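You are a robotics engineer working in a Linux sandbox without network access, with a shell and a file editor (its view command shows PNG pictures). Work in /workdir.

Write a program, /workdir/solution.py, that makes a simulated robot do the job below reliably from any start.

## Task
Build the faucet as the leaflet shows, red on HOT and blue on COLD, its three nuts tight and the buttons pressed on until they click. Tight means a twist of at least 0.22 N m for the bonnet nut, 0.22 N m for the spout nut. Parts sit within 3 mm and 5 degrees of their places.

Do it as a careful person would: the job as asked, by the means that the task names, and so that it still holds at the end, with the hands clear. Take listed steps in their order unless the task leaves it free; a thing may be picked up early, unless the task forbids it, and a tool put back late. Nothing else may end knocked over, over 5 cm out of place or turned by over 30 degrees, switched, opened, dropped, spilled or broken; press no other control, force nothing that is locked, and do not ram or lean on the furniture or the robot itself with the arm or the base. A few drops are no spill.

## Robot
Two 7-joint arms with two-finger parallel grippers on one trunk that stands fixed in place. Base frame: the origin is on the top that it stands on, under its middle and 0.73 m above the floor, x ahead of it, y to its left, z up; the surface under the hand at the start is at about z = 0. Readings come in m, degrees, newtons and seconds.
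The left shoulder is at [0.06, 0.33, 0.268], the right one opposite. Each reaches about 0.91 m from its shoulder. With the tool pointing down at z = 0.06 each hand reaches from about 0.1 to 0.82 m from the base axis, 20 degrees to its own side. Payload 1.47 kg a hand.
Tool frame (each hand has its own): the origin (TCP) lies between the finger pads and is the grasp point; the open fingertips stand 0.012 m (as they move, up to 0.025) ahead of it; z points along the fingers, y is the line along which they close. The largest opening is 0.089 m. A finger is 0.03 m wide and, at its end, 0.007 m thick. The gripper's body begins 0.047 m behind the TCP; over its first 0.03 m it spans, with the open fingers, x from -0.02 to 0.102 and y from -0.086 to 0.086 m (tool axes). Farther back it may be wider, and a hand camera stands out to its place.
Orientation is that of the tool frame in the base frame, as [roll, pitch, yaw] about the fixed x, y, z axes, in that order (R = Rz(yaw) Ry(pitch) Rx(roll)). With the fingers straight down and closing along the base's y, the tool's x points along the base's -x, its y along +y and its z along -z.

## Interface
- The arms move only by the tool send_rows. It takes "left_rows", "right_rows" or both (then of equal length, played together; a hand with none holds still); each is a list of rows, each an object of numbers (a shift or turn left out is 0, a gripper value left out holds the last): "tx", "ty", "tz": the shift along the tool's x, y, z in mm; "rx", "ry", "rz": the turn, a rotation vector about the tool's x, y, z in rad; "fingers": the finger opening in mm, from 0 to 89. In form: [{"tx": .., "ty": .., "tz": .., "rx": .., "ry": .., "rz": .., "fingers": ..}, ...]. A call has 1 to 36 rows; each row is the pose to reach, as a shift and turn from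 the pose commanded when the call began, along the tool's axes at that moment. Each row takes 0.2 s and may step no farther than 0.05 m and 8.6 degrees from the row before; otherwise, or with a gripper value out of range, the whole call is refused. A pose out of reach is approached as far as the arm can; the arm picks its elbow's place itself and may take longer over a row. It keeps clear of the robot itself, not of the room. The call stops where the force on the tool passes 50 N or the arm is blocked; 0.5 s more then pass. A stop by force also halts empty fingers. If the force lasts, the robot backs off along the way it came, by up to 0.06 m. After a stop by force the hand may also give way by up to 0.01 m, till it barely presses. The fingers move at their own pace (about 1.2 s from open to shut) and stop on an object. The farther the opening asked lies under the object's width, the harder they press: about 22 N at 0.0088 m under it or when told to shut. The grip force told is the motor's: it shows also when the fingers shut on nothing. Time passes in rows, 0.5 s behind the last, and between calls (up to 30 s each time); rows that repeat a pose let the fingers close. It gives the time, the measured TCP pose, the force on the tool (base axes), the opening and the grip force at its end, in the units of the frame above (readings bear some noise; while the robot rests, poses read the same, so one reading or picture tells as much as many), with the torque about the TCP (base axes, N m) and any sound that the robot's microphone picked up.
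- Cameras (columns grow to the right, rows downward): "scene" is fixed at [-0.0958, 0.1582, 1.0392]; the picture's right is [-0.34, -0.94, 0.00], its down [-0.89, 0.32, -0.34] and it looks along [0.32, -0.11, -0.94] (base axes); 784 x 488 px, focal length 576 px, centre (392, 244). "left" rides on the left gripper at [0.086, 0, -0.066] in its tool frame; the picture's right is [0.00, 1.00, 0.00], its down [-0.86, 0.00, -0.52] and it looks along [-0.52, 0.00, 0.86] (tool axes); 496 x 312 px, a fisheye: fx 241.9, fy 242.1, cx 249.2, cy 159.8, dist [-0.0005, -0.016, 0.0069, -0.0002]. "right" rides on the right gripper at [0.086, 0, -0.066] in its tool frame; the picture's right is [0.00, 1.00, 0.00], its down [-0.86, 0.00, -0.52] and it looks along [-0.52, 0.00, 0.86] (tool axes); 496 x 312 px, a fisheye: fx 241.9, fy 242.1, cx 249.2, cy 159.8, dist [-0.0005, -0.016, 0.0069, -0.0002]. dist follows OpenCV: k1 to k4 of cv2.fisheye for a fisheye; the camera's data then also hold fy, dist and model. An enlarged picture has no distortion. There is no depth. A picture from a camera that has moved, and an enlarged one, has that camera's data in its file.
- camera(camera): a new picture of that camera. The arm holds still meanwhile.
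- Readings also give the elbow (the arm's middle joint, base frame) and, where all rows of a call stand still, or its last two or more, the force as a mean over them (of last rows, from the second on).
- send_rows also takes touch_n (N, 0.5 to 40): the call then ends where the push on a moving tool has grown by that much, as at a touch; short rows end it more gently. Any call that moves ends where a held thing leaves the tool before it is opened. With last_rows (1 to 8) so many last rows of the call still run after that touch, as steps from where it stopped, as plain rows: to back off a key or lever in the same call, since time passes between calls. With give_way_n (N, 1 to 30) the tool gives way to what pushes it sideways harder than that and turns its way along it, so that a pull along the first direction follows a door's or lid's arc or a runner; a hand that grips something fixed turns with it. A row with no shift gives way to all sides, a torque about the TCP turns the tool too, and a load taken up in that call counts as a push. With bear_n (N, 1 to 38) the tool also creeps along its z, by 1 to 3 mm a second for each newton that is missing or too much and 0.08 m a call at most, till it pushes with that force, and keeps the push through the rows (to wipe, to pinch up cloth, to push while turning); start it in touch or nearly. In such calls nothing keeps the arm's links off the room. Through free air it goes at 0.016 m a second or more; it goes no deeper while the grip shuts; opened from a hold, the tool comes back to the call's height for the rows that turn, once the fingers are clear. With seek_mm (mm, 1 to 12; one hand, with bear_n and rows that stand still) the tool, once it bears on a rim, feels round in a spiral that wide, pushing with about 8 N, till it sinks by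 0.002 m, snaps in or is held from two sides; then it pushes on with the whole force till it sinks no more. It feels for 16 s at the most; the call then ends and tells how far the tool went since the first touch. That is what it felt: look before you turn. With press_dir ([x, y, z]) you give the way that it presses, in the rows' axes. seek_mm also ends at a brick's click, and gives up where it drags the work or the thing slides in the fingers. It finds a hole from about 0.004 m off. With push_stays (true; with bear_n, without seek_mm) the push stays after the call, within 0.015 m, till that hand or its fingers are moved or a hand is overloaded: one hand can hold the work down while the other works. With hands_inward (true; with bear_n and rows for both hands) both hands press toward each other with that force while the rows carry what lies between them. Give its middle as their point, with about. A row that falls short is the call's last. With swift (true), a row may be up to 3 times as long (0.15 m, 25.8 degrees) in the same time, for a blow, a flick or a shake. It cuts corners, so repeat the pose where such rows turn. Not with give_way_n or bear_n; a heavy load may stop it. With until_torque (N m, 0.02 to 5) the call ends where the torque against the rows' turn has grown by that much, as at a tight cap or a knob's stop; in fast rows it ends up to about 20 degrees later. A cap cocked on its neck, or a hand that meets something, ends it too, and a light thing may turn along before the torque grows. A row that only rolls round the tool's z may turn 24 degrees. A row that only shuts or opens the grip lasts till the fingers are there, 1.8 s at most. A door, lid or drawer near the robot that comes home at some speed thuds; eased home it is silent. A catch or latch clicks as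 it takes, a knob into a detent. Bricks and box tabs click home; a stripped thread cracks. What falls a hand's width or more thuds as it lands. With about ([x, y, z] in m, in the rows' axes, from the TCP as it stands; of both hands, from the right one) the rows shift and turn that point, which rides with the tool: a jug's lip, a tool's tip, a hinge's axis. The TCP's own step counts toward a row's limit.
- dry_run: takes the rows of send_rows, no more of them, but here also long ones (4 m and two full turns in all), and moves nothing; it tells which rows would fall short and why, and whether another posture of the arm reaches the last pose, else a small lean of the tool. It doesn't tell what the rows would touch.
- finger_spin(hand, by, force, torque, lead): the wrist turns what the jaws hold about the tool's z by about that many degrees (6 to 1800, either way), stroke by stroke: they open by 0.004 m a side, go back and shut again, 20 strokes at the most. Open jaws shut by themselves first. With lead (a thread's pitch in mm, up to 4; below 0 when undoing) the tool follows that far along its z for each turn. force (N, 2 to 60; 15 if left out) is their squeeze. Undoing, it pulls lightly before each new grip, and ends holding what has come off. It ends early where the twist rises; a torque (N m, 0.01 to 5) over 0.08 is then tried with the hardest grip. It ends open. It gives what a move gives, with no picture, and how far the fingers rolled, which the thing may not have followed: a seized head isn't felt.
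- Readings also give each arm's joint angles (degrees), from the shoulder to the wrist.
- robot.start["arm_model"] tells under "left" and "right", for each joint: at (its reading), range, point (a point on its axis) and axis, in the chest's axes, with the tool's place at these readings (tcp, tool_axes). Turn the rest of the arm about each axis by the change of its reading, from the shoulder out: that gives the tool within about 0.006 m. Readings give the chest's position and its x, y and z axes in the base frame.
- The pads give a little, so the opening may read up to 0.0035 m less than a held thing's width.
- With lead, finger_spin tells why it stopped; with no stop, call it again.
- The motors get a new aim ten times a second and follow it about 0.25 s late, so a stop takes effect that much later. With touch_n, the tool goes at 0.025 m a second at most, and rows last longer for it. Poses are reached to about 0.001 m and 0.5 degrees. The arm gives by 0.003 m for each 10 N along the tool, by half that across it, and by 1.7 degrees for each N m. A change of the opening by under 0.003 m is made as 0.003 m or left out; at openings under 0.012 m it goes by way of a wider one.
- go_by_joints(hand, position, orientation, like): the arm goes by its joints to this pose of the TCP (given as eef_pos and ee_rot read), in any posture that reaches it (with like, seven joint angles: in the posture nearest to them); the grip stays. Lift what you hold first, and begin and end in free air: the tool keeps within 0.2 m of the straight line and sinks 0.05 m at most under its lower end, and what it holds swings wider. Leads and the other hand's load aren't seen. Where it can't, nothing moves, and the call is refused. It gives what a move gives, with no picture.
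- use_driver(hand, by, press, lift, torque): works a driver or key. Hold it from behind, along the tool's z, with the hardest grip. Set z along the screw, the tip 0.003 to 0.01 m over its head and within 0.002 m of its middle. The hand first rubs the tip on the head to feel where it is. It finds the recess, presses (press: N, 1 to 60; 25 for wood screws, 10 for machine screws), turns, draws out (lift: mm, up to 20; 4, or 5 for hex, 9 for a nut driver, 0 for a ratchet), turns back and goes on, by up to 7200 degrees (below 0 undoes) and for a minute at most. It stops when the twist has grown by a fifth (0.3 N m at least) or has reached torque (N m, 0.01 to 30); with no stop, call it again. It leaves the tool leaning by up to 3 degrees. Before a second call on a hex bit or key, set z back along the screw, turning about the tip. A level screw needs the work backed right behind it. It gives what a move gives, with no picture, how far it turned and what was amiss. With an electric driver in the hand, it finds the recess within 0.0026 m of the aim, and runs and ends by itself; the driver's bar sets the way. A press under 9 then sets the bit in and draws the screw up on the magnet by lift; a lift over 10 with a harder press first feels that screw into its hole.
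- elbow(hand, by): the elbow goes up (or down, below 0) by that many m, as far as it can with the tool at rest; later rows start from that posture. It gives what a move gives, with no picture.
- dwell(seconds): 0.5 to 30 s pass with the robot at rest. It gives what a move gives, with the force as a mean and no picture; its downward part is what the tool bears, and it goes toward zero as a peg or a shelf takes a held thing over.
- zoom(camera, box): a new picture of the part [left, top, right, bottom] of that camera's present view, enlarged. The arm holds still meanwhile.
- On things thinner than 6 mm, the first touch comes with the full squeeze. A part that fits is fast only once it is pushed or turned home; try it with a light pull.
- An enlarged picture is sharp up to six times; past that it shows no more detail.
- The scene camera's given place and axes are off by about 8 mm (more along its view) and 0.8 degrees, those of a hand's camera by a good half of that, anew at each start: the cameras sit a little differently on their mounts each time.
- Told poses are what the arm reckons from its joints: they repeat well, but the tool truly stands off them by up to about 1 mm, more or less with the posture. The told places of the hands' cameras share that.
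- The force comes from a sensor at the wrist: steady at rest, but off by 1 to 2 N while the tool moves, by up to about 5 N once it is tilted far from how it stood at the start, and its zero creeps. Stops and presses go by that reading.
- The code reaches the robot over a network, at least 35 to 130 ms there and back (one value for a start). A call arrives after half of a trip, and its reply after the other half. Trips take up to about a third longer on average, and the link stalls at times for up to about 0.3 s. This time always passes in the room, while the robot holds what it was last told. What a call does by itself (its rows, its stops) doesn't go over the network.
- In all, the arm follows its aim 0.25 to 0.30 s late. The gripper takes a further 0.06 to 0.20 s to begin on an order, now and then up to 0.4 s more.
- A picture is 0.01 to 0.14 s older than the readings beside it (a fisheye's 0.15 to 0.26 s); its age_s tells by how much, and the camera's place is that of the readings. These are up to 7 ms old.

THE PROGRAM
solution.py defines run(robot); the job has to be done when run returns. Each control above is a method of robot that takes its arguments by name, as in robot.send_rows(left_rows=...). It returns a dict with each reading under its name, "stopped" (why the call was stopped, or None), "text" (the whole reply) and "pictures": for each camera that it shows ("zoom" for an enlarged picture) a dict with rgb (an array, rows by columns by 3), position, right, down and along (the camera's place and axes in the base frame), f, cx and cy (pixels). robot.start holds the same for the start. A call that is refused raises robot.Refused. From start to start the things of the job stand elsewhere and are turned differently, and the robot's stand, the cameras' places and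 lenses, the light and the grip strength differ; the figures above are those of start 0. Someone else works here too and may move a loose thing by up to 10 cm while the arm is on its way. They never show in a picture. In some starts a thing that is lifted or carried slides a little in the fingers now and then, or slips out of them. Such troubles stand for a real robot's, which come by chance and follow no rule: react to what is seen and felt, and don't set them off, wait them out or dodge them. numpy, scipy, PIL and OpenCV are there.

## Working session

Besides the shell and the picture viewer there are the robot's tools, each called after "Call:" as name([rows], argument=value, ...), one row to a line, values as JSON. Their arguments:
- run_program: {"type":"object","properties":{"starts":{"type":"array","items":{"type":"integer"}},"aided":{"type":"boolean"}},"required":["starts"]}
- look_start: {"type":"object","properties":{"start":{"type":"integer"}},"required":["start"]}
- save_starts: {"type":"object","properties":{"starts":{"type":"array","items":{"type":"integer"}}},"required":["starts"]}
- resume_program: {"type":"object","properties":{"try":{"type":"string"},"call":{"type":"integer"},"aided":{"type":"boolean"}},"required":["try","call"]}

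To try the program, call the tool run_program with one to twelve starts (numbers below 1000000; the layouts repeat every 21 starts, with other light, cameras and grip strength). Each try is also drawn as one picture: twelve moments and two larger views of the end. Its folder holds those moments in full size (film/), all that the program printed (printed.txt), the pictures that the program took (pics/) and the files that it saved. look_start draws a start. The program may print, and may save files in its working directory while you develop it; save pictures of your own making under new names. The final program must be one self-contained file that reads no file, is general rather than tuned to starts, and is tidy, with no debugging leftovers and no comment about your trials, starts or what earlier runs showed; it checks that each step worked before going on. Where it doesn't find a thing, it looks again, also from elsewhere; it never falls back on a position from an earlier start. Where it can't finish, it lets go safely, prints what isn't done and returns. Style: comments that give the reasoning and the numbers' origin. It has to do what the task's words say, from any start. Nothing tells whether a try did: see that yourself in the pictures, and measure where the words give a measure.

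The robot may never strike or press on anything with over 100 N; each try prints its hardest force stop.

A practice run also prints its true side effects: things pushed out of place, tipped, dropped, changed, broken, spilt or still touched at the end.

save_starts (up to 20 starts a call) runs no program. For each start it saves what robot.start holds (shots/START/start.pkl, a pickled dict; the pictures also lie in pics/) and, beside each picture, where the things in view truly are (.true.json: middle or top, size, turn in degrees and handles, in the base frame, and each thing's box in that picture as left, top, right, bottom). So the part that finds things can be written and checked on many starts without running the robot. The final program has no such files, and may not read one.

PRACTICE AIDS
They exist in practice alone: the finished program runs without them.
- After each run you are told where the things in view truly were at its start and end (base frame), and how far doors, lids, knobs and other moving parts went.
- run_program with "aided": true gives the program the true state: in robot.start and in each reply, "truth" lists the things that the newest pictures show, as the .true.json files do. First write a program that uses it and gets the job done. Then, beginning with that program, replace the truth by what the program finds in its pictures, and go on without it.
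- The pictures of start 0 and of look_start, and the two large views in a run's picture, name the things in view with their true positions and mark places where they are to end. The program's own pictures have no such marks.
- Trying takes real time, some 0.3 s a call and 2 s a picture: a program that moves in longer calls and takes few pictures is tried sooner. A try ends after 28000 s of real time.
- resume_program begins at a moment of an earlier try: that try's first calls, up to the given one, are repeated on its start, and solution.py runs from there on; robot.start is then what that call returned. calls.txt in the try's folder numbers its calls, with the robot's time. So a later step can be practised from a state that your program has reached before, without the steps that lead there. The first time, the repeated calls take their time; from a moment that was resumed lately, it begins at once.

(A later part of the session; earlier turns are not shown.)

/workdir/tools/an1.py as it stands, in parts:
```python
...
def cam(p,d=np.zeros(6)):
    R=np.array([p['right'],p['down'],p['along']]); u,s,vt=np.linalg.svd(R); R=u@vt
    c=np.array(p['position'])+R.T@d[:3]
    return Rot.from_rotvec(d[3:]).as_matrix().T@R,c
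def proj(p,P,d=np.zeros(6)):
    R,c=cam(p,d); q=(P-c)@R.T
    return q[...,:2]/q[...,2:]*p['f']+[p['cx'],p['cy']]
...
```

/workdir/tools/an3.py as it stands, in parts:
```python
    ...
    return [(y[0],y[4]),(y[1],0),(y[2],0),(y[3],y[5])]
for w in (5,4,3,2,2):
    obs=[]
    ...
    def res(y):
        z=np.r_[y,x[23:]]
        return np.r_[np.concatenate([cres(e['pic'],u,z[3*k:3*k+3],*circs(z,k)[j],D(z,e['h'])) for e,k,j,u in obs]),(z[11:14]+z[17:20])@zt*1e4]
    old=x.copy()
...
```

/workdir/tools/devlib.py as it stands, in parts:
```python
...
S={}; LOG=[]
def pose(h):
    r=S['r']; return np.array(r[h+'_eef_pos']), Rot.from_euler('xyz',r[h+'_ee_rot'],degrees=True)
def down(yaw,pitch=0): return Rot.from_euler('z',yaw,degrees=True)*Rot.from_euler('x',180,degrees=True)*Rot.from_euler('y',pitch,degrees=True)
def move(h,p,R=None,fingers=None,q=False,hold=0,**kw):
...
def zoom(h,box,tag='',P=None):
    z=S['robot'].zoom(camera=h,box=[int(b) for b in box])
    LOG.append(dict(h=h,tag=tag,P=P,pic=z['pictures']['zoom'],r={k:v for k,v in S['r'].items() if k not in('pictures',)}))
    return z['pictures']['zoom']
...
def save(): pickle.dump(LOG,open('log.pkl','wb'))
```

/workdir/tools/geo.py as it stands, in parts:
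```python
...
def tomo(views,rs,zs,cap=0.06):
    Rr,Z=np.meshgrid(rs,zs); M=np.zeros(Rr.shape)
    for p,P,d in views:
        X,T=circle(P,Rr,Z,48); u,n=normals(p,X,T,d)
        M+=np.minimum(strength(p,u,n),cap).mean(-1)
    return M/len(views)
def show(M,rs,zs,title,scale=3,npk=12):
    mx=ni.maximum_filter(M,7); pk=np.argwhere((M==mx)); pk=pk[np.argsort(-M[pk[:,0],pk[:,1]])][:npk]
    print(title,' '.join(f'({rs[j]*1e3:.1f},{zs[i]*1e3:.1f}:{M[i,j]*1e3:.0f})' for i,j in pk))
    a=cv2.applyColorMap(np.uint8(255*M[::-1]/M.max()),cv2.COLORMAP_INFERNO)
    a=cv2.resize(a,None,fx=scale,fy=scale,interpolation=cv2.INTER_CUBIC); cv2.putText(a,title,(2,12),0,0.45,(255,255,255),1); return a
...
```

View /workdir/v/a.png

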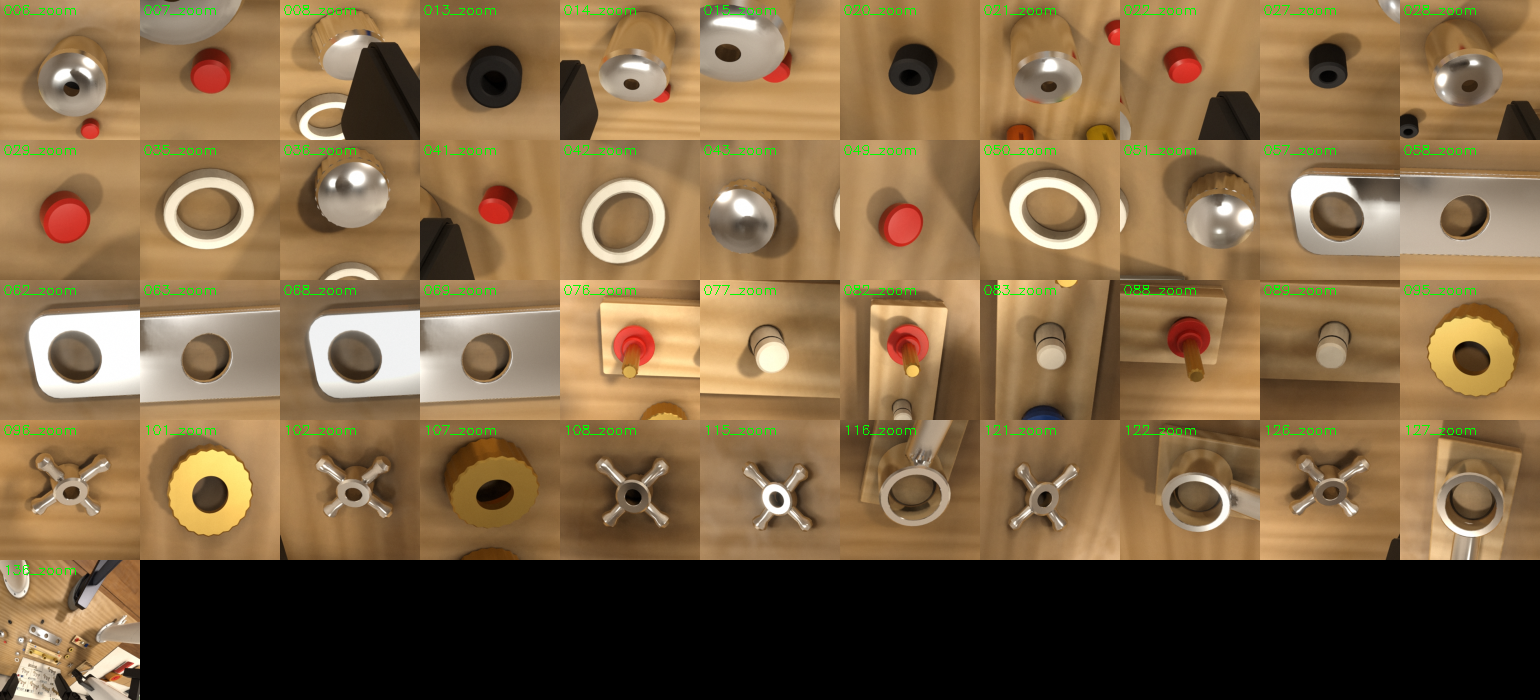

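```bash
cd /workdir; sed -i 's/,(z\[11:14\]+z\[17:20\])@zt\*1e4\]/,(z[11:14]+z[17:20])@zt*1e4,z[9:11]*1e3]/; s/for w in (5,4,3,2,2)/for w in (5,4,3,3,2,2,2)/' tools/an3.py; python3 tools/an3.py
cat > tools/an4.py <<'EOF'
import sys; sys.path.insert(0,'tools')
from geo import *
L=pickle.load(open('runs/006_start0/log.pkl','rb'))
x=np.load('v/x2.npy')
def D(h): return x[11:17] if h=='left' else x[17:23]
# seed circles (r, z) used to centre each view
seed=dict(seal=([0.246,-0.347],[(4.3,14),(8.5,14)],(2,12,-4,18)),shroud=([0.332,-0.381],[(5,50)],(2,27,36,54)),button=([0.389,-0.373],[(7,12)],(2,12,-4,16)),ring=([0.52,-0.258],[(15.5,8),(19.5,8)],(11,24,-4,12)),
  cap=([0.465,-0.262],[(17,20)],(10,24,8,30)),plate=([0.231,-0.184],[(16.5,14)],(11,22,4,18)),platec=([0.233,-0.082],[(15.5,14)],(11,22,4,18)),cart=([0.175,0.144],[(3.2,69),(12.5,30)],(1,16,15,73)),div=([0.177,0.194],[(5,39)],(1,10,12,43)),
  nut=([0.315,0.174],[(8,17)],(4,23,-4,21)),handle=([0.383,0.272],[(4.6,16),(8.7,16)],(2,13,4,20)),hub=([0.479,0.365],[(15,45),(18.5,45)],(11,24,30,55)))
out=[]
for n,(xy,C,(r0,r1,z0,z1)) in seed.items():
    E=[e for e in L if e['tag']==n]
    # best axis position: sharpest tomography near the seed circles
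    def score(xy,fine=False):
        s=0
        for r,z in C:
            rs=np.arange(r-1.5,r+1.51,0.25)/1e3; zs=np.arange(z-6,z+6.1,0.4)/1e3
            s+=tomo([(e['pic'],np.r_[xy,0],D(e['h'])) for e in E],rs,zs).max()
        return s
    xy=np.array(xy,float)
    for st,k in ((0.001,6 if n in('cap','hub') else 2),(0.0004,2),(0.00015,2)):
        G=[xy+st*np.array([i,j]) for i in range(-k,k+1) for j in range(-k,k+1)]
        xy=max(G,key=score)
    rs=np.arange(r0,r1,0.1)/1e3; zs=np.arange(z0,z1,0.1)/1e3
    print(n,len(E),np.round(xy*1000,1),end=' ')
    out.append(show(tomo([(e['pic'],np.r_[xy,0],D(e['h'])) for e in E],rs,zs),rs,zs,n,1,9))
H=max(a.shape[0] for a in out)
cv2.imwrite('v/a.png',np.hstack([np.pad(a,((0,H-a.shape[0]),(0,4),(0,0))) for a in out]))
EOF
time python3 tools/an4.py
```

```text
[359.02, 51.49, 109.09, 359.33, -50.48, 124.75, 358.93, -152.33, 108.85, -0.0, -0.0, -1.2, 0.7, 1.39, -3.27, 3.43, 2.0, -0.72, -0.22, -1.1, 3.96, 3.29, 3.84, 6.7, 8.19, 12.47, 14.0, -1.62, -1.76, 10.21, 11.52, 13.71, 14.96, -1.46, -1.39] 0.2999212195124402
off [0.473 0.461 0.   ] o3 [ 0.191 -0.288 -0.416] [0.668 0.581 0.945] [0.03 0.02 0.03 0.04 0.03 0.02 0.02 0.02 0.03 0.02 0.02 0.02 0.1  0.03
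 0.04 0.04 0.02 0.04 0.03 0.02 0.03 0.03 0.03 0.02 0.03 0.02 0.03 0.02
 0.07 0.02 0.04 0.03 0.03 0.02 0.03 0.03]
seal 3 [ 246. -347.] seal (4.5,12.1:58) (9.5,11.0:50) (9.5,-0.9:43) (9.3,-2.2:40) (9.0,-2.9:40) (8.9,12.4:37) (2.2,9.3:36) (2.1,6.3:33) (2.6,6.6:32)
shroud 4 [ 331.4 -382. ] shroud (5.2,48.8:57) (22.3,44.5:46) (2.1,45.1:42) (24.5,41.6:35) (23.5,43.1:35) (3.2,50.8:33) (2.5,51.4:31) (2.0,51.8:30) (4.8,39.4:26)
button 6 [ 388.8 -374.2] button (8.5,7.9:45) (7.0,9.7:36) (7.1,10.4:36) (8.1,-2.5:35) (8.7,-0.7:32) (9.7,2.4:26) (9.9,3.0:26) (10.2,3.7:26) (8.5,3.1:23)
ring 3 [ 520.3 -259.6] ring (14.3,5.3:60) (14.3,5.4:60) (14.4,5.4:60) (14.4,5.5:60) (14.4,5.7:60) (14.4,5.6:60) (20.0,5.9:60) (14.3,5.2:60) (15.1,6.7:45)
cap 4 [ 461.2 -265. ] cap (11.0,9.0:20) (10.7,8.0:20) (17.2,18.4:19) (11.8,8.0:18) (11.4,10.5:18) (10.1,14.0:18) (11.7,8.8:18) (11.0,11.2:18) (18.7,17.6:17)
plate 3 [ 227.9 -183.8] plate (16.0,17.7:60) (16.0,17.6:60) (16.0,17.5:60) (16.0,17.8:60) (16.0,17.4:60) (15.2,14.9:57) (13.1,5.4:38) (12.3,6.8:37) (14.1,8.9:29)
platec 3 [232.5 -83.4] platec (14.8,13.7:59) (14.5,11.5:57) (15.4,14.4:57) (15.3,14.9:57) (13.3,6.2:35) (13.0,4.8:35) (12.6,17.0:32) (12.6,14.8:29) (11.4,5.4:25)
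cart 3 [173.8 143.8] cart (3.3,69.0:59) (13.0,30.1:56) (13.2,30.6:56) (13.4,29.0:56) (4.0,67.5:51) (7.6,35.2:49) (6.5,36.1:47) (7.7,30.8:47) (4.6,37.4:43)
div 3 [176.  193.8] div (6.3,37.9:60) (6.8,19.2:45) (7.3,20.7:44) (7.4,20.3:44) (6.2,19.6:43) (6.1,17.1:43) (6.2,17.5:43) (5.2,39.0:42) (6.4,33.2:39)
nut 3 [314.4 173.8] nut (8.2,17.0:60) (8.1,17.0:60) (8.1,17.1:60) (8.0,16.9:60) (8.2,16.6:60) (8.1,16.6:60) (8.0,16.6:60) (8.2,16.5:60) (8.0,16.7:60)
handle 6 [382.  272.2] handle (4.9,15.2:60) (9.3,15.9:53) (10.6,14.2:53) (2.7,7.2:42) (4.3,12.1:38) (2.0,19.3:36) (4.4,10.1:35) (2.0,11.2:33) (3.5,5.7:33)
hub 3 [475.2 366. ] hub (14.5,45.0:59) (19.4,43.8:56) (18.6,45.5:54) (12.0,32.7:47) (13.5,31.9:44) (11.6,35.0:44) (11.6,33.9:43) (12.9,33.8:43) (12.5,31.6:42)
real	0m26.921s
user	0m25.248s
sys	0m2.310s
```

```bash
cd /workdir; cat >> tools/an3.py <<'EOF'
for e in L: print(e['h'][0],e['tag'][4],int(np.round(e['r'][e['h']+'_ee_rot'][2])),np.round(e['pic']['position'][2],2),np.round(e['off'][:2]*1000,2),np.round(e['o3']*1000,1),np.round(e['r'][e['h']+'_joint angles']).astype(int).tolist())
EOF
python3 tools/an3.py | tail -36
```

```text
r 1 -180 0.26 [ 0.08 -0.97] [ 1.1 -1.1 -1.4] [60, -8, -15, 132, -3, 56, -133]
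r 1 -180 0.33 [ 0.3  -0.62] [ 1.  -0.7 -1.6] [60, -12, -14, 124, -3, 68, -133]
r 0 -180 0.33 [ 1.28 -1.48] [ 1.9 -0.8 -1.6] [60, -12, -14, 124, -3, 68, -133]
r 2 -180 0.33 [-0.28  0.16] [ 0.8 -1.  -2.4] [60, -12, -14, 124, -3, 68, -133]
r 1 135 0.26 [ 0.13 -0.62] [ 0.8 -1.3 -1.3] [55, -8, -10, 132, -2, 55, -89]
r 1 135 0.33 [ 0.26 -0.56] [ 0.7 -1.1 -1.4] [54, -12, -9, 124, -2, 68, -89]
r 1 90 0.26 [ 0.26 -0.11] [ 0.3 -1.1 -1.3] [50, -8, -5, 132, -1, 56, -45]
r 1 90 0.33 [ 0.52 -0.32] [ 0.5 -1.  -1.3] [54, -12, -9, 124, -2, 68, -44]
r 1 45 0.26 [0.47 0.17] [ 0.  -0.4 -1. ] [49, -8, -4, 132, -1, 56, 0]
r 1 45 0.33 [ 0.61 -0.15] [ 0.3 -0.5 -1.1] [49, -12, -4, 124, -1, 68, 0]
r 1 0 0.26 [0.79 0.28] [ 0.1  0.2 -1.1] [44, -8, 0, 132, 0, 56, 44]
r 1 0 0.32 [ 0.67 -0.06] [ 0.3 -0.1 -0.9] [44, -12, 1, 124, 0, 68, 44]
r 0 0 0.32 [ 0.13 -0.41] [ 0.1 -0.3 -0.1] [44, -12, 1, 124, 0, 68, 44]
r 2 0 0.32 [0.27 0.1 ] [-0.  -0.3 -0.7] [44, -12, 1, 124, 0, 68, 44]
r 0 90 0.25 [0.56 0.01] [ 0.7 -0.8 -1.2] [56, 7, -4, 117, 0, 56, -37]
r 0 -180 0.25 [ 0.58 -0.59] [ 1.5 -0.9 -1.4] [50, 7, 4, 117, 0, 57, -127]
r 2 90 0.24 [ 0.74 -0.21] [ 0.8 -1.  -1.3] [39, -20, -7, 145, -3, 55, -56]
r 2 180 0.25 [ 0.45 -0.75] [ 1.3 -1.  -1.3] [52, -21, -19, 145, -8, 55, -141]
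l 1 180 0.26 [-0.26  0.13] [-0.6  0.2  0.5] [74, 3, -23, 120, 2, 57, -130]
l 1 180 0.33 [-0.76  0.22] [-1.   0.2  0.5] [73, 0, -22, 112, 0, 68, -128]
l 0 180 0.33 [-0.71  0.28] [-0.8  0.2  0.2] [73, 0, -22, 112, 0, 68, -128]
l 2 180 0.33 [-0.09  0.05] [-0.  -0.  -0.2] [73, 0, -22, 112, 0, 68, -128]
l 1 -135 0.26 [-0.15  0.08] [-0.4 -0.1  0.5] [72, 3, -20, 120, 1, 57, -85]
l 1 -135 0.33 [-0.45 -0.26] [-0.7 -0.5  0.7] [71, 0, -19, 112, 0, 68, -84]
l 1 -90 0.26 [-0.29  0.05] [-0.3 -0.5  0.8] [69, 3, -18, 120, 1, 57, -40]
l 1 -90 0.33 [-0.51  0.35] [-0.5  0.1  0.7] [69, 0, -17, 112, 0, 68, -38]
l 1 -45 0.26 [-0.13  0.67] [0.2 0.4 0.6] [67, 3, -16, 120, 2, 57, 5]
l 1 -45 0.33 [-0.34  0.68] [-0.1  0.5  0.8] [67, 0, -15, 112, 0, 68, 7]
l 1 0 0.26 [-0.09  0.13] [-0.1  0.1  0. ] [65, 3, -14, 120, 1, 57, 50]
l 1 0 0.32 [-0.7   0.64] [-0.2  0.7  1.1] [65, 0, -13, 112, 0, 68, 51]
l 0 0 0.32 [-0.48  0.62] [-0.6  0.7 -0.3] [65, 0, -13, 112, 0, 68, 51]
l 2 0 0.32 [-0.19 -0.03] [0.3 0.6 1.3] [65, 0, -13, 112, 0, 68, 51]
l 0 -90 0.25 [0.15 0.01] [ 0.2 -0.   0. ] [57, -10, -14, 136, -3, 54, -46]
l 0 -180 0.24 [-0.4   0.11] [-0.3  0.1 -0.2] [67, -11, -24, 136, -6, 54, -133]
l 2 -90 0.25 [-0.01  0.22] [-0.   0.2  0.2] [76, 20, -21, 101, 8, 61, -38]
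l 2 -180 0.25 [-0.12 -0.26] [-0.3 -0.2  0.3] [66, 19, -8, 101, 3, 60, -124]
```

```bash
cd /workdir; cat >> tools/an3.py <<'EOF'
Q=[]
for e in L:
    k=int(e['tag'][4]); R,c=cam(e['pic'],D(x,e['h'])); Q.append((e,k,R@(x[3*k:3*k+3]+e['o3']-c)))
pickle.dump([(e['h'],{a:b for a,b in e['pic'].items() if a not in('g','gx','gy','rgb')},e['r'],k,q) for e,k,q in Q],open('v/Q.pkl','wb'))
EOF
python3 tools/an3.py >/dev/null; cat > tools/an5.py <<'EOF'
import sys; sys.path.insert(0,'tools')
from geo import *
Q=pickle.load(open('v/Q.pkl','rb'));x0=np.load('v/x2.npy'); zt=np.array([0,-0.5157,0.8568])
for h in ('right','left'):
    def res(y,sep=False):
        o=[];W=[]
        for hh,p,r,k,q in Q:
            if hh!=h: continue
            R,c=cam(p,y[9:15]*1e-3); e=(R@(y[3*k:3*k+3]*1e-3-c)-q*y[15])*1000; u=q/np.linalg.norm(q)
            o.append(e-0.6*u*(e@u)); W.append((k,r[h+'_ee_rot'][2],np.round(-e@R,2)))
        return W if sep else np.r_[np.concatenate(o),y[9:12]@zt]
    s=least_squares(res,np.r_[x0[:9]*1e3,np.zeros(6),1])
    print(h,np.round(s.x,3).tolist(),np.std(s.fun))
    for w in res(s.x,True): print(*w)
EOF
python3 tools/an5.py
```

```text
right [359.71, 51.094, 107.251, 359.984, -50.934, 122.565, 359.761, -152.955, 106.512, -0.462, -1.25, -0.755, 3.322, 3.914, 0.138, 1.001] 0.2021665457357947
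1 -180.0 [-0.05 -0.29 -0.09]
1 -180.0 [-0.09  0.02 -0.33]
0 -180.0 [ 0.4  -0.05 -0.8 ]
2 -180.0 [-0.18 -0.18 -0.81]
1 135.2 [ 0.02 -0.17  0.04]
1 134.8 [-0.07 -0.06 -0.14]
1 90.1 [ 0.03 -0.1  -0.01]
1 90.1 [ 0.18  0.01 -0.06]
1 45.0 [0.08 0.22 0.3 ]
1 45.0 [0.23 0.11 0.19]
1 0.3 [0.04 0.3  0.2 ]
1 0.3 [0.21 0.1  0.4 ]
0 0.3 [-0.43 -0.06  0.91]
2 0.3 [0.04 0.02 0.57]
0 89.8 [ 0.42  0.16 -0.22]
0 -179.8 [ 0.3  -0.08 -0.44]
2 90.2 [0.4  0.18 0.19]
2 180.0 [-0.03  0.05  0.24]
left [358.783, 51.9, 109.739, 358.784, -50.206, 125.904, 358.541, -152.123, 110.014, -0.289, 1.522, 0.919, -1.903, -0.255, 4.472, 1.001] 0.1578171433127831
1 180.0 [0.2  0.19 0.04]
1 180.0 [-0.25  0.15 -0.05]
0 180.0 [ 0.01  0.02 -0.09]
2 180.0 [ 0.13 -0.16 -0.55]
1 -135.3 [0.1  0.04 0.03]
1 -135.3 [-0.16 -0.44  0.2 ]
1 -90.3 [-0.13 -0.42  0.34]
1 -89.8 [-0.21 -0.    0.19]
1 -45.0 [0.2  0.14 0.11]
1 -45.0 [0.1  0.2  0.24]
1 -0.1 [ 0.09 -0.48 -0.52]
1 -0.1 [0.03 0.21 0.48]
0 -0.1 [-0.2   0.19 -0.14]
2 -0.1 [0.01 0.17 0.48]
0 -90.3 [ 0.04 -0.11  0.01]
0 -179.7 [ 0.24 -0.03 -0.19]
2 -90.1 [-0.01  0.26 -0.35]
2 -180.0 [ 0.34 -0.14 -0.22]
```

```bash
cd /workdir
cat tools/devlib.py > solution.py; cat >> solution.py <<'EOF'
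def run(robot):
    S['r']=robot.start; S['robot']=robot
    c=robot.start['pictures']['scene']; M=np.array([c['right'],c['down'],c['along']])
    move('left',[0.3,0.4,0.35],q=True)
    P=np.array([0.40,-0.36,0.20])
    az=np.degrees(np.arctan2(*(P-c['position'])[[1,0]]))
    def shot(tag):
        q=M@(P+[0,0,0.11]-c['position']); u=q[:2]/q[2]*c['f']+[c['cx'],c['cy']]; w=0.15/q[2]*c['f']
        box=[max(0,u[0]-w),max(0,u[1]-w),min(784,u[0]+w),min(488,u[1]+w)]
        zoom('scene',box,tag,P)
    P[2]=0.13
    move('right',[P[0],P[1],0.3],down(150),q=True)
    move('right',P,down(az+90),hold=2); shot('xz')
    move('right',P,down(az),hold=2); shot('yz89')
    for g in (55,25):
        move('right',P,down(az),hold=6,fingers=g); shot('yz%d'%g)
    save()
    move('right',[0.3,-0.2,0.25],down(150),q=True)
    # reach
    for rad in (0.13,0.15,0.17,0.19,0.21):
        for a in (90,45):
            for rel in (0,90,150):
                out=[]
                p0,R0=pose('right')
                rows=[]
                for z in (0.2,0.1,0.03):
                    p=np.array([0.06+rad*np.cos(np.radians(a)),-0.33+rad*np.sin(np.radians(a)),z])
                    d=R0.inv().apply(p-p0); w=(R0.inv()*down(a+rel)).as_rotvec()
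                    rows.append(dict(zip(['tx','ty','tz','rx','ry','rz'],map(float,np.r_[d*1000,w]))))
                r=robot.dry_run(right_rows=rows)
                print(rad,a,rel,r['text'][:230].replace('\n',' | '))
    print(r.keys())
EOF
python3 - <<'EOF'
import json,numpy as np,collections
D=collections.defaultdict(list)
for i in range(20):
    seen={}
    for c in ('scene','left','right'):
        for x in json.load(open(f'/workdir/shots/{i}/pics/000_{c}.true.json'))['things']: seen[(x['name'],tuple(x['centre']))]=x
    for n,c in seen:
        c=np.array(c[:2]); D[n].append((np.linalg.norm(c-[.06,.33]),np.linalg.norm(c-[.06,-.33]),np.linalg.norm(c)))
for n,l in D.items():
    l=np.array(l); print(n,'left',np.round(np.sort(l[:,0])[[0,1,2,-1]],3),'right',np.round(np.sort(l[:,1])[[0,1,2,-1]],3),'pole',np.round(np.sort(l[:,2])[:3],3))
EOF
```

```text
cover plate left [0.314 0.338 0.339 0.541] right [0.223 0.299 0.302 0.427] pole [0.159 0.166 0.185]
valve seal left [0.411 0.447 0.453 0.731] right [0.098 0.102 0.103 0.298] pole [0.101 0.14  0.148]
hot cartridge left [0.144 0.162 0.164 0.333] right [0.348 0.372 0.425 0.612] pole [0.105 0.143 0.163]
valve shroud left [0.494 0.533 0.54  0.806] right [0.133 0.135 0.148 0.435] pole [0.199 0.31  0.311]
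cross handle left [0.237 0.299 0.304 0.476] right [0.534 0.538 0.559 0.741] pole [0.356 0.394 0.401]
cold cartridge left [0.104 0.111 0.114 0.232] right [0.437 0.442 0.515 0.703] pole [0.154 0.157 0.204]
spray diverter left [0.122 0.131 0.132 0.282] right [0.392 0.405 0.469 0.656] pole [0.14  0.154 0.156]
bearing ring left [0.638 0.652 0.683 0.861] right [0.32  0.329 0.352 0.524] pole [0.459 0.462 0.481]
swivel spout left [0.187 0.206 0.218 0.368] right [0.6   0.707 0.713 0.825] pole [0.335 0.442 0.462]
bonnet nut left [0.154 0.173 0.177 0.385] right [0.458 0.463 0.524 0.726] pole [0.265 0.295 0.3  ]
hot button left [0.614 0.633 0.637 0.82 ] right [0.233 0.247 0.261 0.459] pole [0.369 0.411 0.412]
cold button left [0.551 0.554 0.574 0.786] right [0.243 0.3   0.308 0.524] pole [0.367 0.379 0.391]
```

Call:
run_program(starts=[13])

```text
start 13: the program ran to its end; ended at 21 s after 41 calls; force stops 0; side effects: none; picture: runs/007_start13/film.png
truly, at the start (base frame, m): cover plate middle [0.242, -0.062, 0.007], turned -107.0 degrees; valve seal middle [0.147, -0.175, 0.007], turned -79.0 degrees; hot cartridge middle [0.175, 0.118, 0.037], turned -120.0 degrees; valve shroud middle [0.324, -0.255, 0.025], turned -124.0 degrees; cross handle middle [0.367, 0.142, 0.008], turned -88.0 degrees; valve seal middle [0.308, -0.351, 0.007], turned -111.0 degrees; cold cartridge middle [0.225, 0.205, 0.037], turned -120.0 degrees; valve shroud middle [0.184, -0.25, 0.025], turned -105.0 degrees; cross handle middle [0.395, 0.25, 0.008], turned -46.0 degrees; spray diverter middle [0.2, 0.162, 0.022], turned -120.0 degrees; bearing ring middle [0.498, -0.37, 0.004], turned -89.0 degrees; swivel spout middle [0.278, 0.375, 0.056], turned -80.0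 degrees; bonnet nut middle [0.3, 0.153, 0.009], turned -98.0 degrees; hot button middle [0.516, -0.279, 0.006], turned -90.0 degrees; bonnet nut middle [0.302, 0.217, 0.009], turned -76.0 degrees; cold button middle [0.385, -0.304, 0.006], turned -85.0 degrees
truly, at the end (base frame, m): cover plate middle [0.242, -0.062, 0.007], turned -107.0 degrees; valve seal middle [0.147, -0.175, 0.007], turned -79.0 degrees; hot cartridge middle [0.175, 0.118, 0.037], turned -120.0 degrees; valve shroud middle [0.324, -0.255, 0.025], turned -124.0 degrees; cross handle middle [0.367, 0.142, 0.008], turned -88.0 degrees; valve seal middle [0.308, -0.351, 0.007], turned -111.0 degrees; cold cartridge middle [0.225, 0.205, 0.037], turned -120.0 degrees; valve shroud middle [0.184, -0.25, 0.025], turned -105.0 degrees; cross handle middle [0.395, 0.25, 0.008], turned -46.0 degrees; spray diverter middle [0.2, 0.162, 0.022], turned -120.0 degrees; bearing ring middle [0.498, -0.37, 0.004], turned -89.0 degrees; swivel spout middle [0.278, 0.375, 0.056], turned -80.0 degrees; bonnet nut middle [0.3, 0.153, 0.009], turned -98.0 degrees; hot button middle [0.516, -0.279, 0.006], turned -90.0 degrees; bonnet nut middle [0.302, 0.217, 0.009], turned -76.0 degrees; cold button middle [0.385, -0.304, 0.006], turned -85.0 degrees
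ow 3 (row 3: joint 2, 4 at its end (1 is at the shoulder); short by 0.056 m and 0.0 degrees; another posture of the arm reaches the last pose)
0.15 90 150 right hand would fall short: row 2, 3 (row 2: the arm would meet the robot's body; short by 0.026 m and 0.0 degrees; no clear posture reaches the last pose from here; it does with the tool turned by [-7.0, -13.0, 0.0] degrees abou
0.15 45 0 right hand would fall short: row 3 (row 3: joint 2, 4 at its end (1 is at the shoulder); short by 0.056 m and 0.0 degrees; another posture of the arm reaches the last pose)
0.15 45 90 right hand would fall short: row 3 (row 3: joint 2, 4 at its end (1 is at the shoulder); short by 0.056 m and 0.0 degrees; another posture of the arm reaches the last pose)
0.15 45 150 right hand would fall short: row 2, 3 (row 2: the arm would meet the robot's body; short by 0.026 m and 0.0 degrees; another posture of the arm reaches the last pose)
0.17 90 0 right hand would fall short: row 3 (row 3: joint 2, 4 at its end (1 is at the shoulder); short by 0.013 m and 0.0 degrees; another posture of the arm reaches the last pose)
0.17 90 90 right hand would fall short: row 3 (row 3: joint 2, 4 at its end (1 is at the shoulder); short by 0.013 m and 0.0 degrees; another posture of the arm reaches the last pose)
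0.17 90 150 right hand would fall short: row 3 (row 3: joint 2, 4 at its end (1 is at the shoulder); short by 0.013 m and 0.0 degrees; another posture of the arm reaches the last pose)
0.17 45 0 right hand would fall short: row 3 (row 3: joint 2, 4 at its end (1 is at the shoulder); short by 0.012 m and 0.0 degrees; another posture of the arm reaches the last pose)
0.17 45 90 right hand would fall short: row 3 (row 3: joint 2, 4 at its end (1 is at the shoulder); short by 0.012 m and 0.0 degrees; another posture of the arm reaches the last pose)
0.17 45 150 right hand would fall short: row 3 (row 3: joint 2, 4 at its end (1 is at the shoulder); short by 0.012 m and 0.0 degrees; another posture of the arm reaches the last pose)
0.19 90 0 every row is in reach
0.19 90 90 every row is in reach
0.19 90 150 every row is in reach
0.19 45 0 every row is in reach
0.19 45 90 every row is in reach
0.19 45 150 every row is in reach
0.21 90 0 every row is in reach
0.21 90 90 every row is in reach
0.21 90 150 every row is in reach
0.21 45 0 every row is in reach
0.21 45 90 every row is in reach
0.21 45 150 every row is in reach
dict_keys(['stopped', 'text', 'every row is in reach', 'pictures'])
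```

```bash
cd /workdir; cat > tools/an6.py <<'EOF'
import sys; sys.path.insert(0,'tools')
from geo import *
L=pickle.load(open('runs/007_start13/log.pkl','rb'))
out=[]
for e in L:
    r=e['r']; P=np.array(r['right_eef_pos']); R=Rot.from_euler('xyz',r['right_ee_rot'],degrees=True)
    a=np.arange(-130,130,0.6)/1e3; z=np.arange(-260,40,0.6)/1e3
    A,Z=np.meshgrid(a,z)
    X=np.stack([A,0*A,Z] if e['tag']=='xz' else [0*A,A,Z],-1)
    u=proj(e['pic'],P+X@R.as_matrix().T).astype(np.float32)
    im=cv2.remap(e['pic']['rgb'][:,:,::-1].copy(),u[...,0],u[...,1],cv2.INTER_CUBIC)
    im=np.uint8(255*(im/255.)**0.7)
    for v in range(-120,121,20):
        j=int((v+130)/0.6); im[::3,j]=(0,255,0); cv2.putText(im,str(v),(j-10,495),0,0.3,(0,0,255))
    for v in range(-240,40,20):
        i=int((v+260)/0.6); im[i,::3]=(0,255,0); cv2.putText(im,str(v),(0,i),0,0.35,(0,0,255))
    out.append(im)
cv2.imwrite('v/a.png',np.hstack(out))
EOF
python3 tools/an6.py
```

```text
(no output)
```

View /workdir/v/a.png

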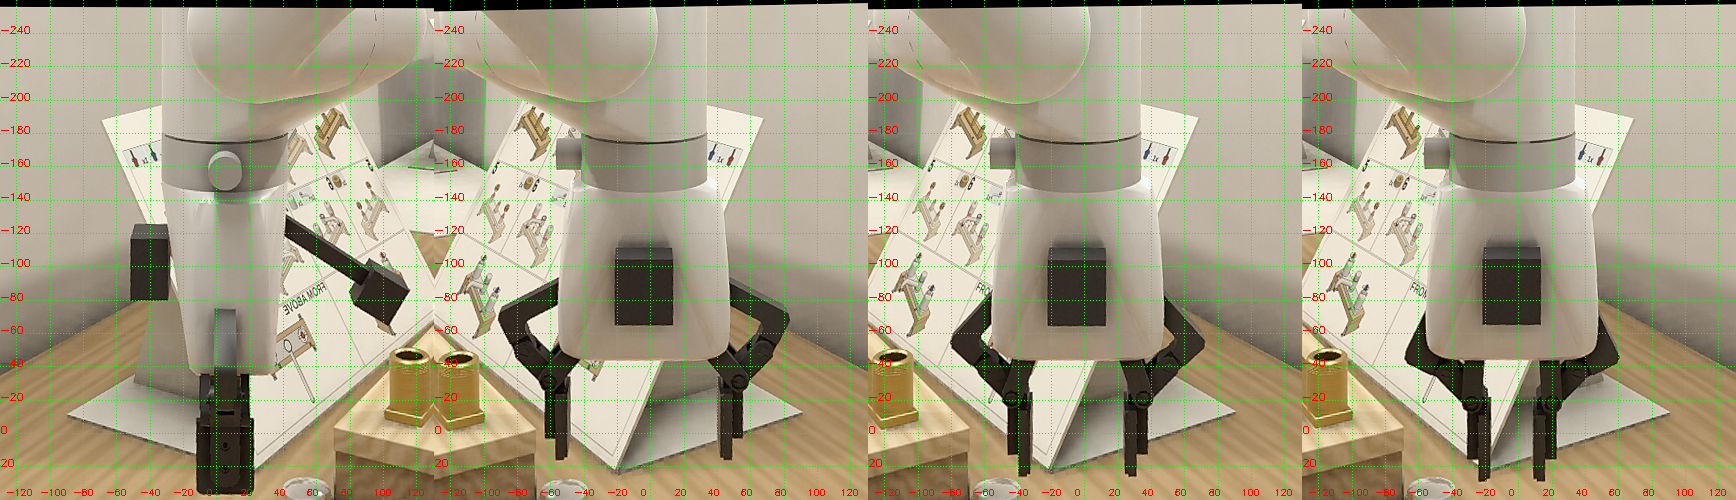

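```bash
cd /workdir
cat > tools/truth.py <<'EOF'
import json,numpy as np
def things(i):
    seen={}
    for c in ('scene','left','right'):
        for x in json.load(open(f'/workdir/shots/{i}/pics/000_{c}.true.json'))['things']: seen[(x['name'],tuple(x['centre']))]=x
    return list(seen.values())
EOF
python3 - <<'EOF'
import sys; sys.path.insert(0,'/workdir/tools')
from truth import *
for i in range(20):
    o=[]
    for x in things(i):
        c=np.array(x['centre'][:2])*1000
        for b,s in ((np.array([60,330]),'L'),(np.array([60,-330]),'R')):
            d=c-b
            if np.linalg.norm(d)<225: o.append(f"{x['name'].split()[-1][:4]} {s}{np.linalg.norm(d):.0f}@{np.degrees(np.arctan2(d[1],d[0])):.0f}")
        if np.linalg.norm(c)<165: o.append(f"{x['name'].split()[-1][:4]} POLE{np.linalg.norm(c):.0f}@{np.degrees(np.arctan2(c[1],c[0])):.0f}")
    print(i,'; '.join(o))
EOF
grep -h "^0.1[35]" runs/007_start13/printed.txt | cut -c1-260 | head -4
python3 -c "
import pickle,cv2,numpy as np
a=[pickle.load(open(f'/workdir/shots/{i}/start.pkl','rb'))['pictures']['scene']['rgb'][:,:,::-1] for i in (13,12,9,7)]
cv2.imwrite('/workdir/v/a.png',np.vstack([np.hstack(a[:2]),np.hstack(a[2:])]))"
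```

```text
0 seal R217@61; cart L219@-58; seal R187@-5; cart L148@-36; dive L179@-49
1 seal R192@81; cart L144@-49; seal R138@50; cart L119@-5; shro R135@8; dive L122@-29; nut L208@-15
2 seal R195@26; seal R121@28; cart L184@-26; dive L200@-40; spou L220@3
3 seal R203@76; cart L204@-50; seal R138@15; cart L171@-21; dive L181@-37
4 plat POLE159@-9; seal R182@43; cart L164@-51; seal R135@51; cart L114@-14; shro R218@5; dive L132@-36; spou L218@16; nut L220@-36; nut L200@-9
5 seal POLE101@-53; cart L162@-50; seal R193@91; seal POLE148@-68; cart L151@-13; shro R205@-0; dive L148@-32
6 seal R211@26; cart L206@-53; seal R178@35; cart L193@-24; dive L193@-39
7 seal R150@23; seal R147@59; cart L164@-50; shro R189@-11; dive L202@-61
8 seal R194@30; cart L193@-51; seal R98@29; cart L147@-20; shro R176@0; dive L163@-37; nut L208@-11
9 seal R207@88; seal POLE140@-62; cart L165@-48; seal R133@84; cart L111@-11; shro R151@0; dive L131@-33; nut L206@-3
10 seal R161@48; cart L169@-51; seal R108@60; cart L130@-15; shro R222@2; dive L142@-35; nut L202@-13
11 seal R221@64; seal R219@11; cart L162@-37; dive L198@-48
12 plat R223@41; seal R139@-7; seal R123@-31; cart POLE157@44; dive POLE156@25; spou L187@-27
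13 seal R178@61; cart L207@-37; shro R148@33; dive L219@-50; spou L223@12
14 cart L213@-22; cart L185@6; dive L194@-10; spou L206@39
15 seal R176@53; seal R188@9; cart L152@-54; dive L200@-59
16 seal R203@24; cart POLE143@3; seal R103@47; cart POLE154@42; shro R189@-11; dive POLE140@24; spou L221@10; nut L179@-29
17 seal R194@73; cart L167@-31; shro R133@27; dive L212@-38
18 seal R183@59; cart L205@-79; cart POLE163@52; seal R206@47; cart L104@-81; dive L155@-80; nut L177@-39; nut L154@-8
19 cart POLE105@65; seal R102@69; cart L149@-79; shro R180@71; dive L191@-88; dive POLE154@65; nut L173@-16
0.13 90 0 right hand would fall short: row 2, 3 (row 2: the arm would meet the robot's body; short by 0.039 m and 0.0 degrees; another posture of the arm reaches the last pose)
0.13 90 90 right hand would fall short: row 2, 3 (row 2: the arm would meet the robot's body; short by 0.07 m and 0.0 degrees; no clear posture reaches the last pose from here; it does with the tool turned by [-15.0, 0.0, 0.0] degrees about 
0.13 90 150 right hand would fall short: row 1, 2, 3 (row 1: the arm would meet the robot's body; short by 0.064 m and 23.0 degrees; no clear posture reaches the last pose from here; it does with the tool turned by [-14.0, -4.0, 0.0] degrees 
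0.13 45 0 right hand would fall short: row 2, 3 (row 2: joint 2, 4 at its end (1 is at the shoulder); short by 0.011 m and 0.0 degrees; another posture of the arm reaches the last pose)
```

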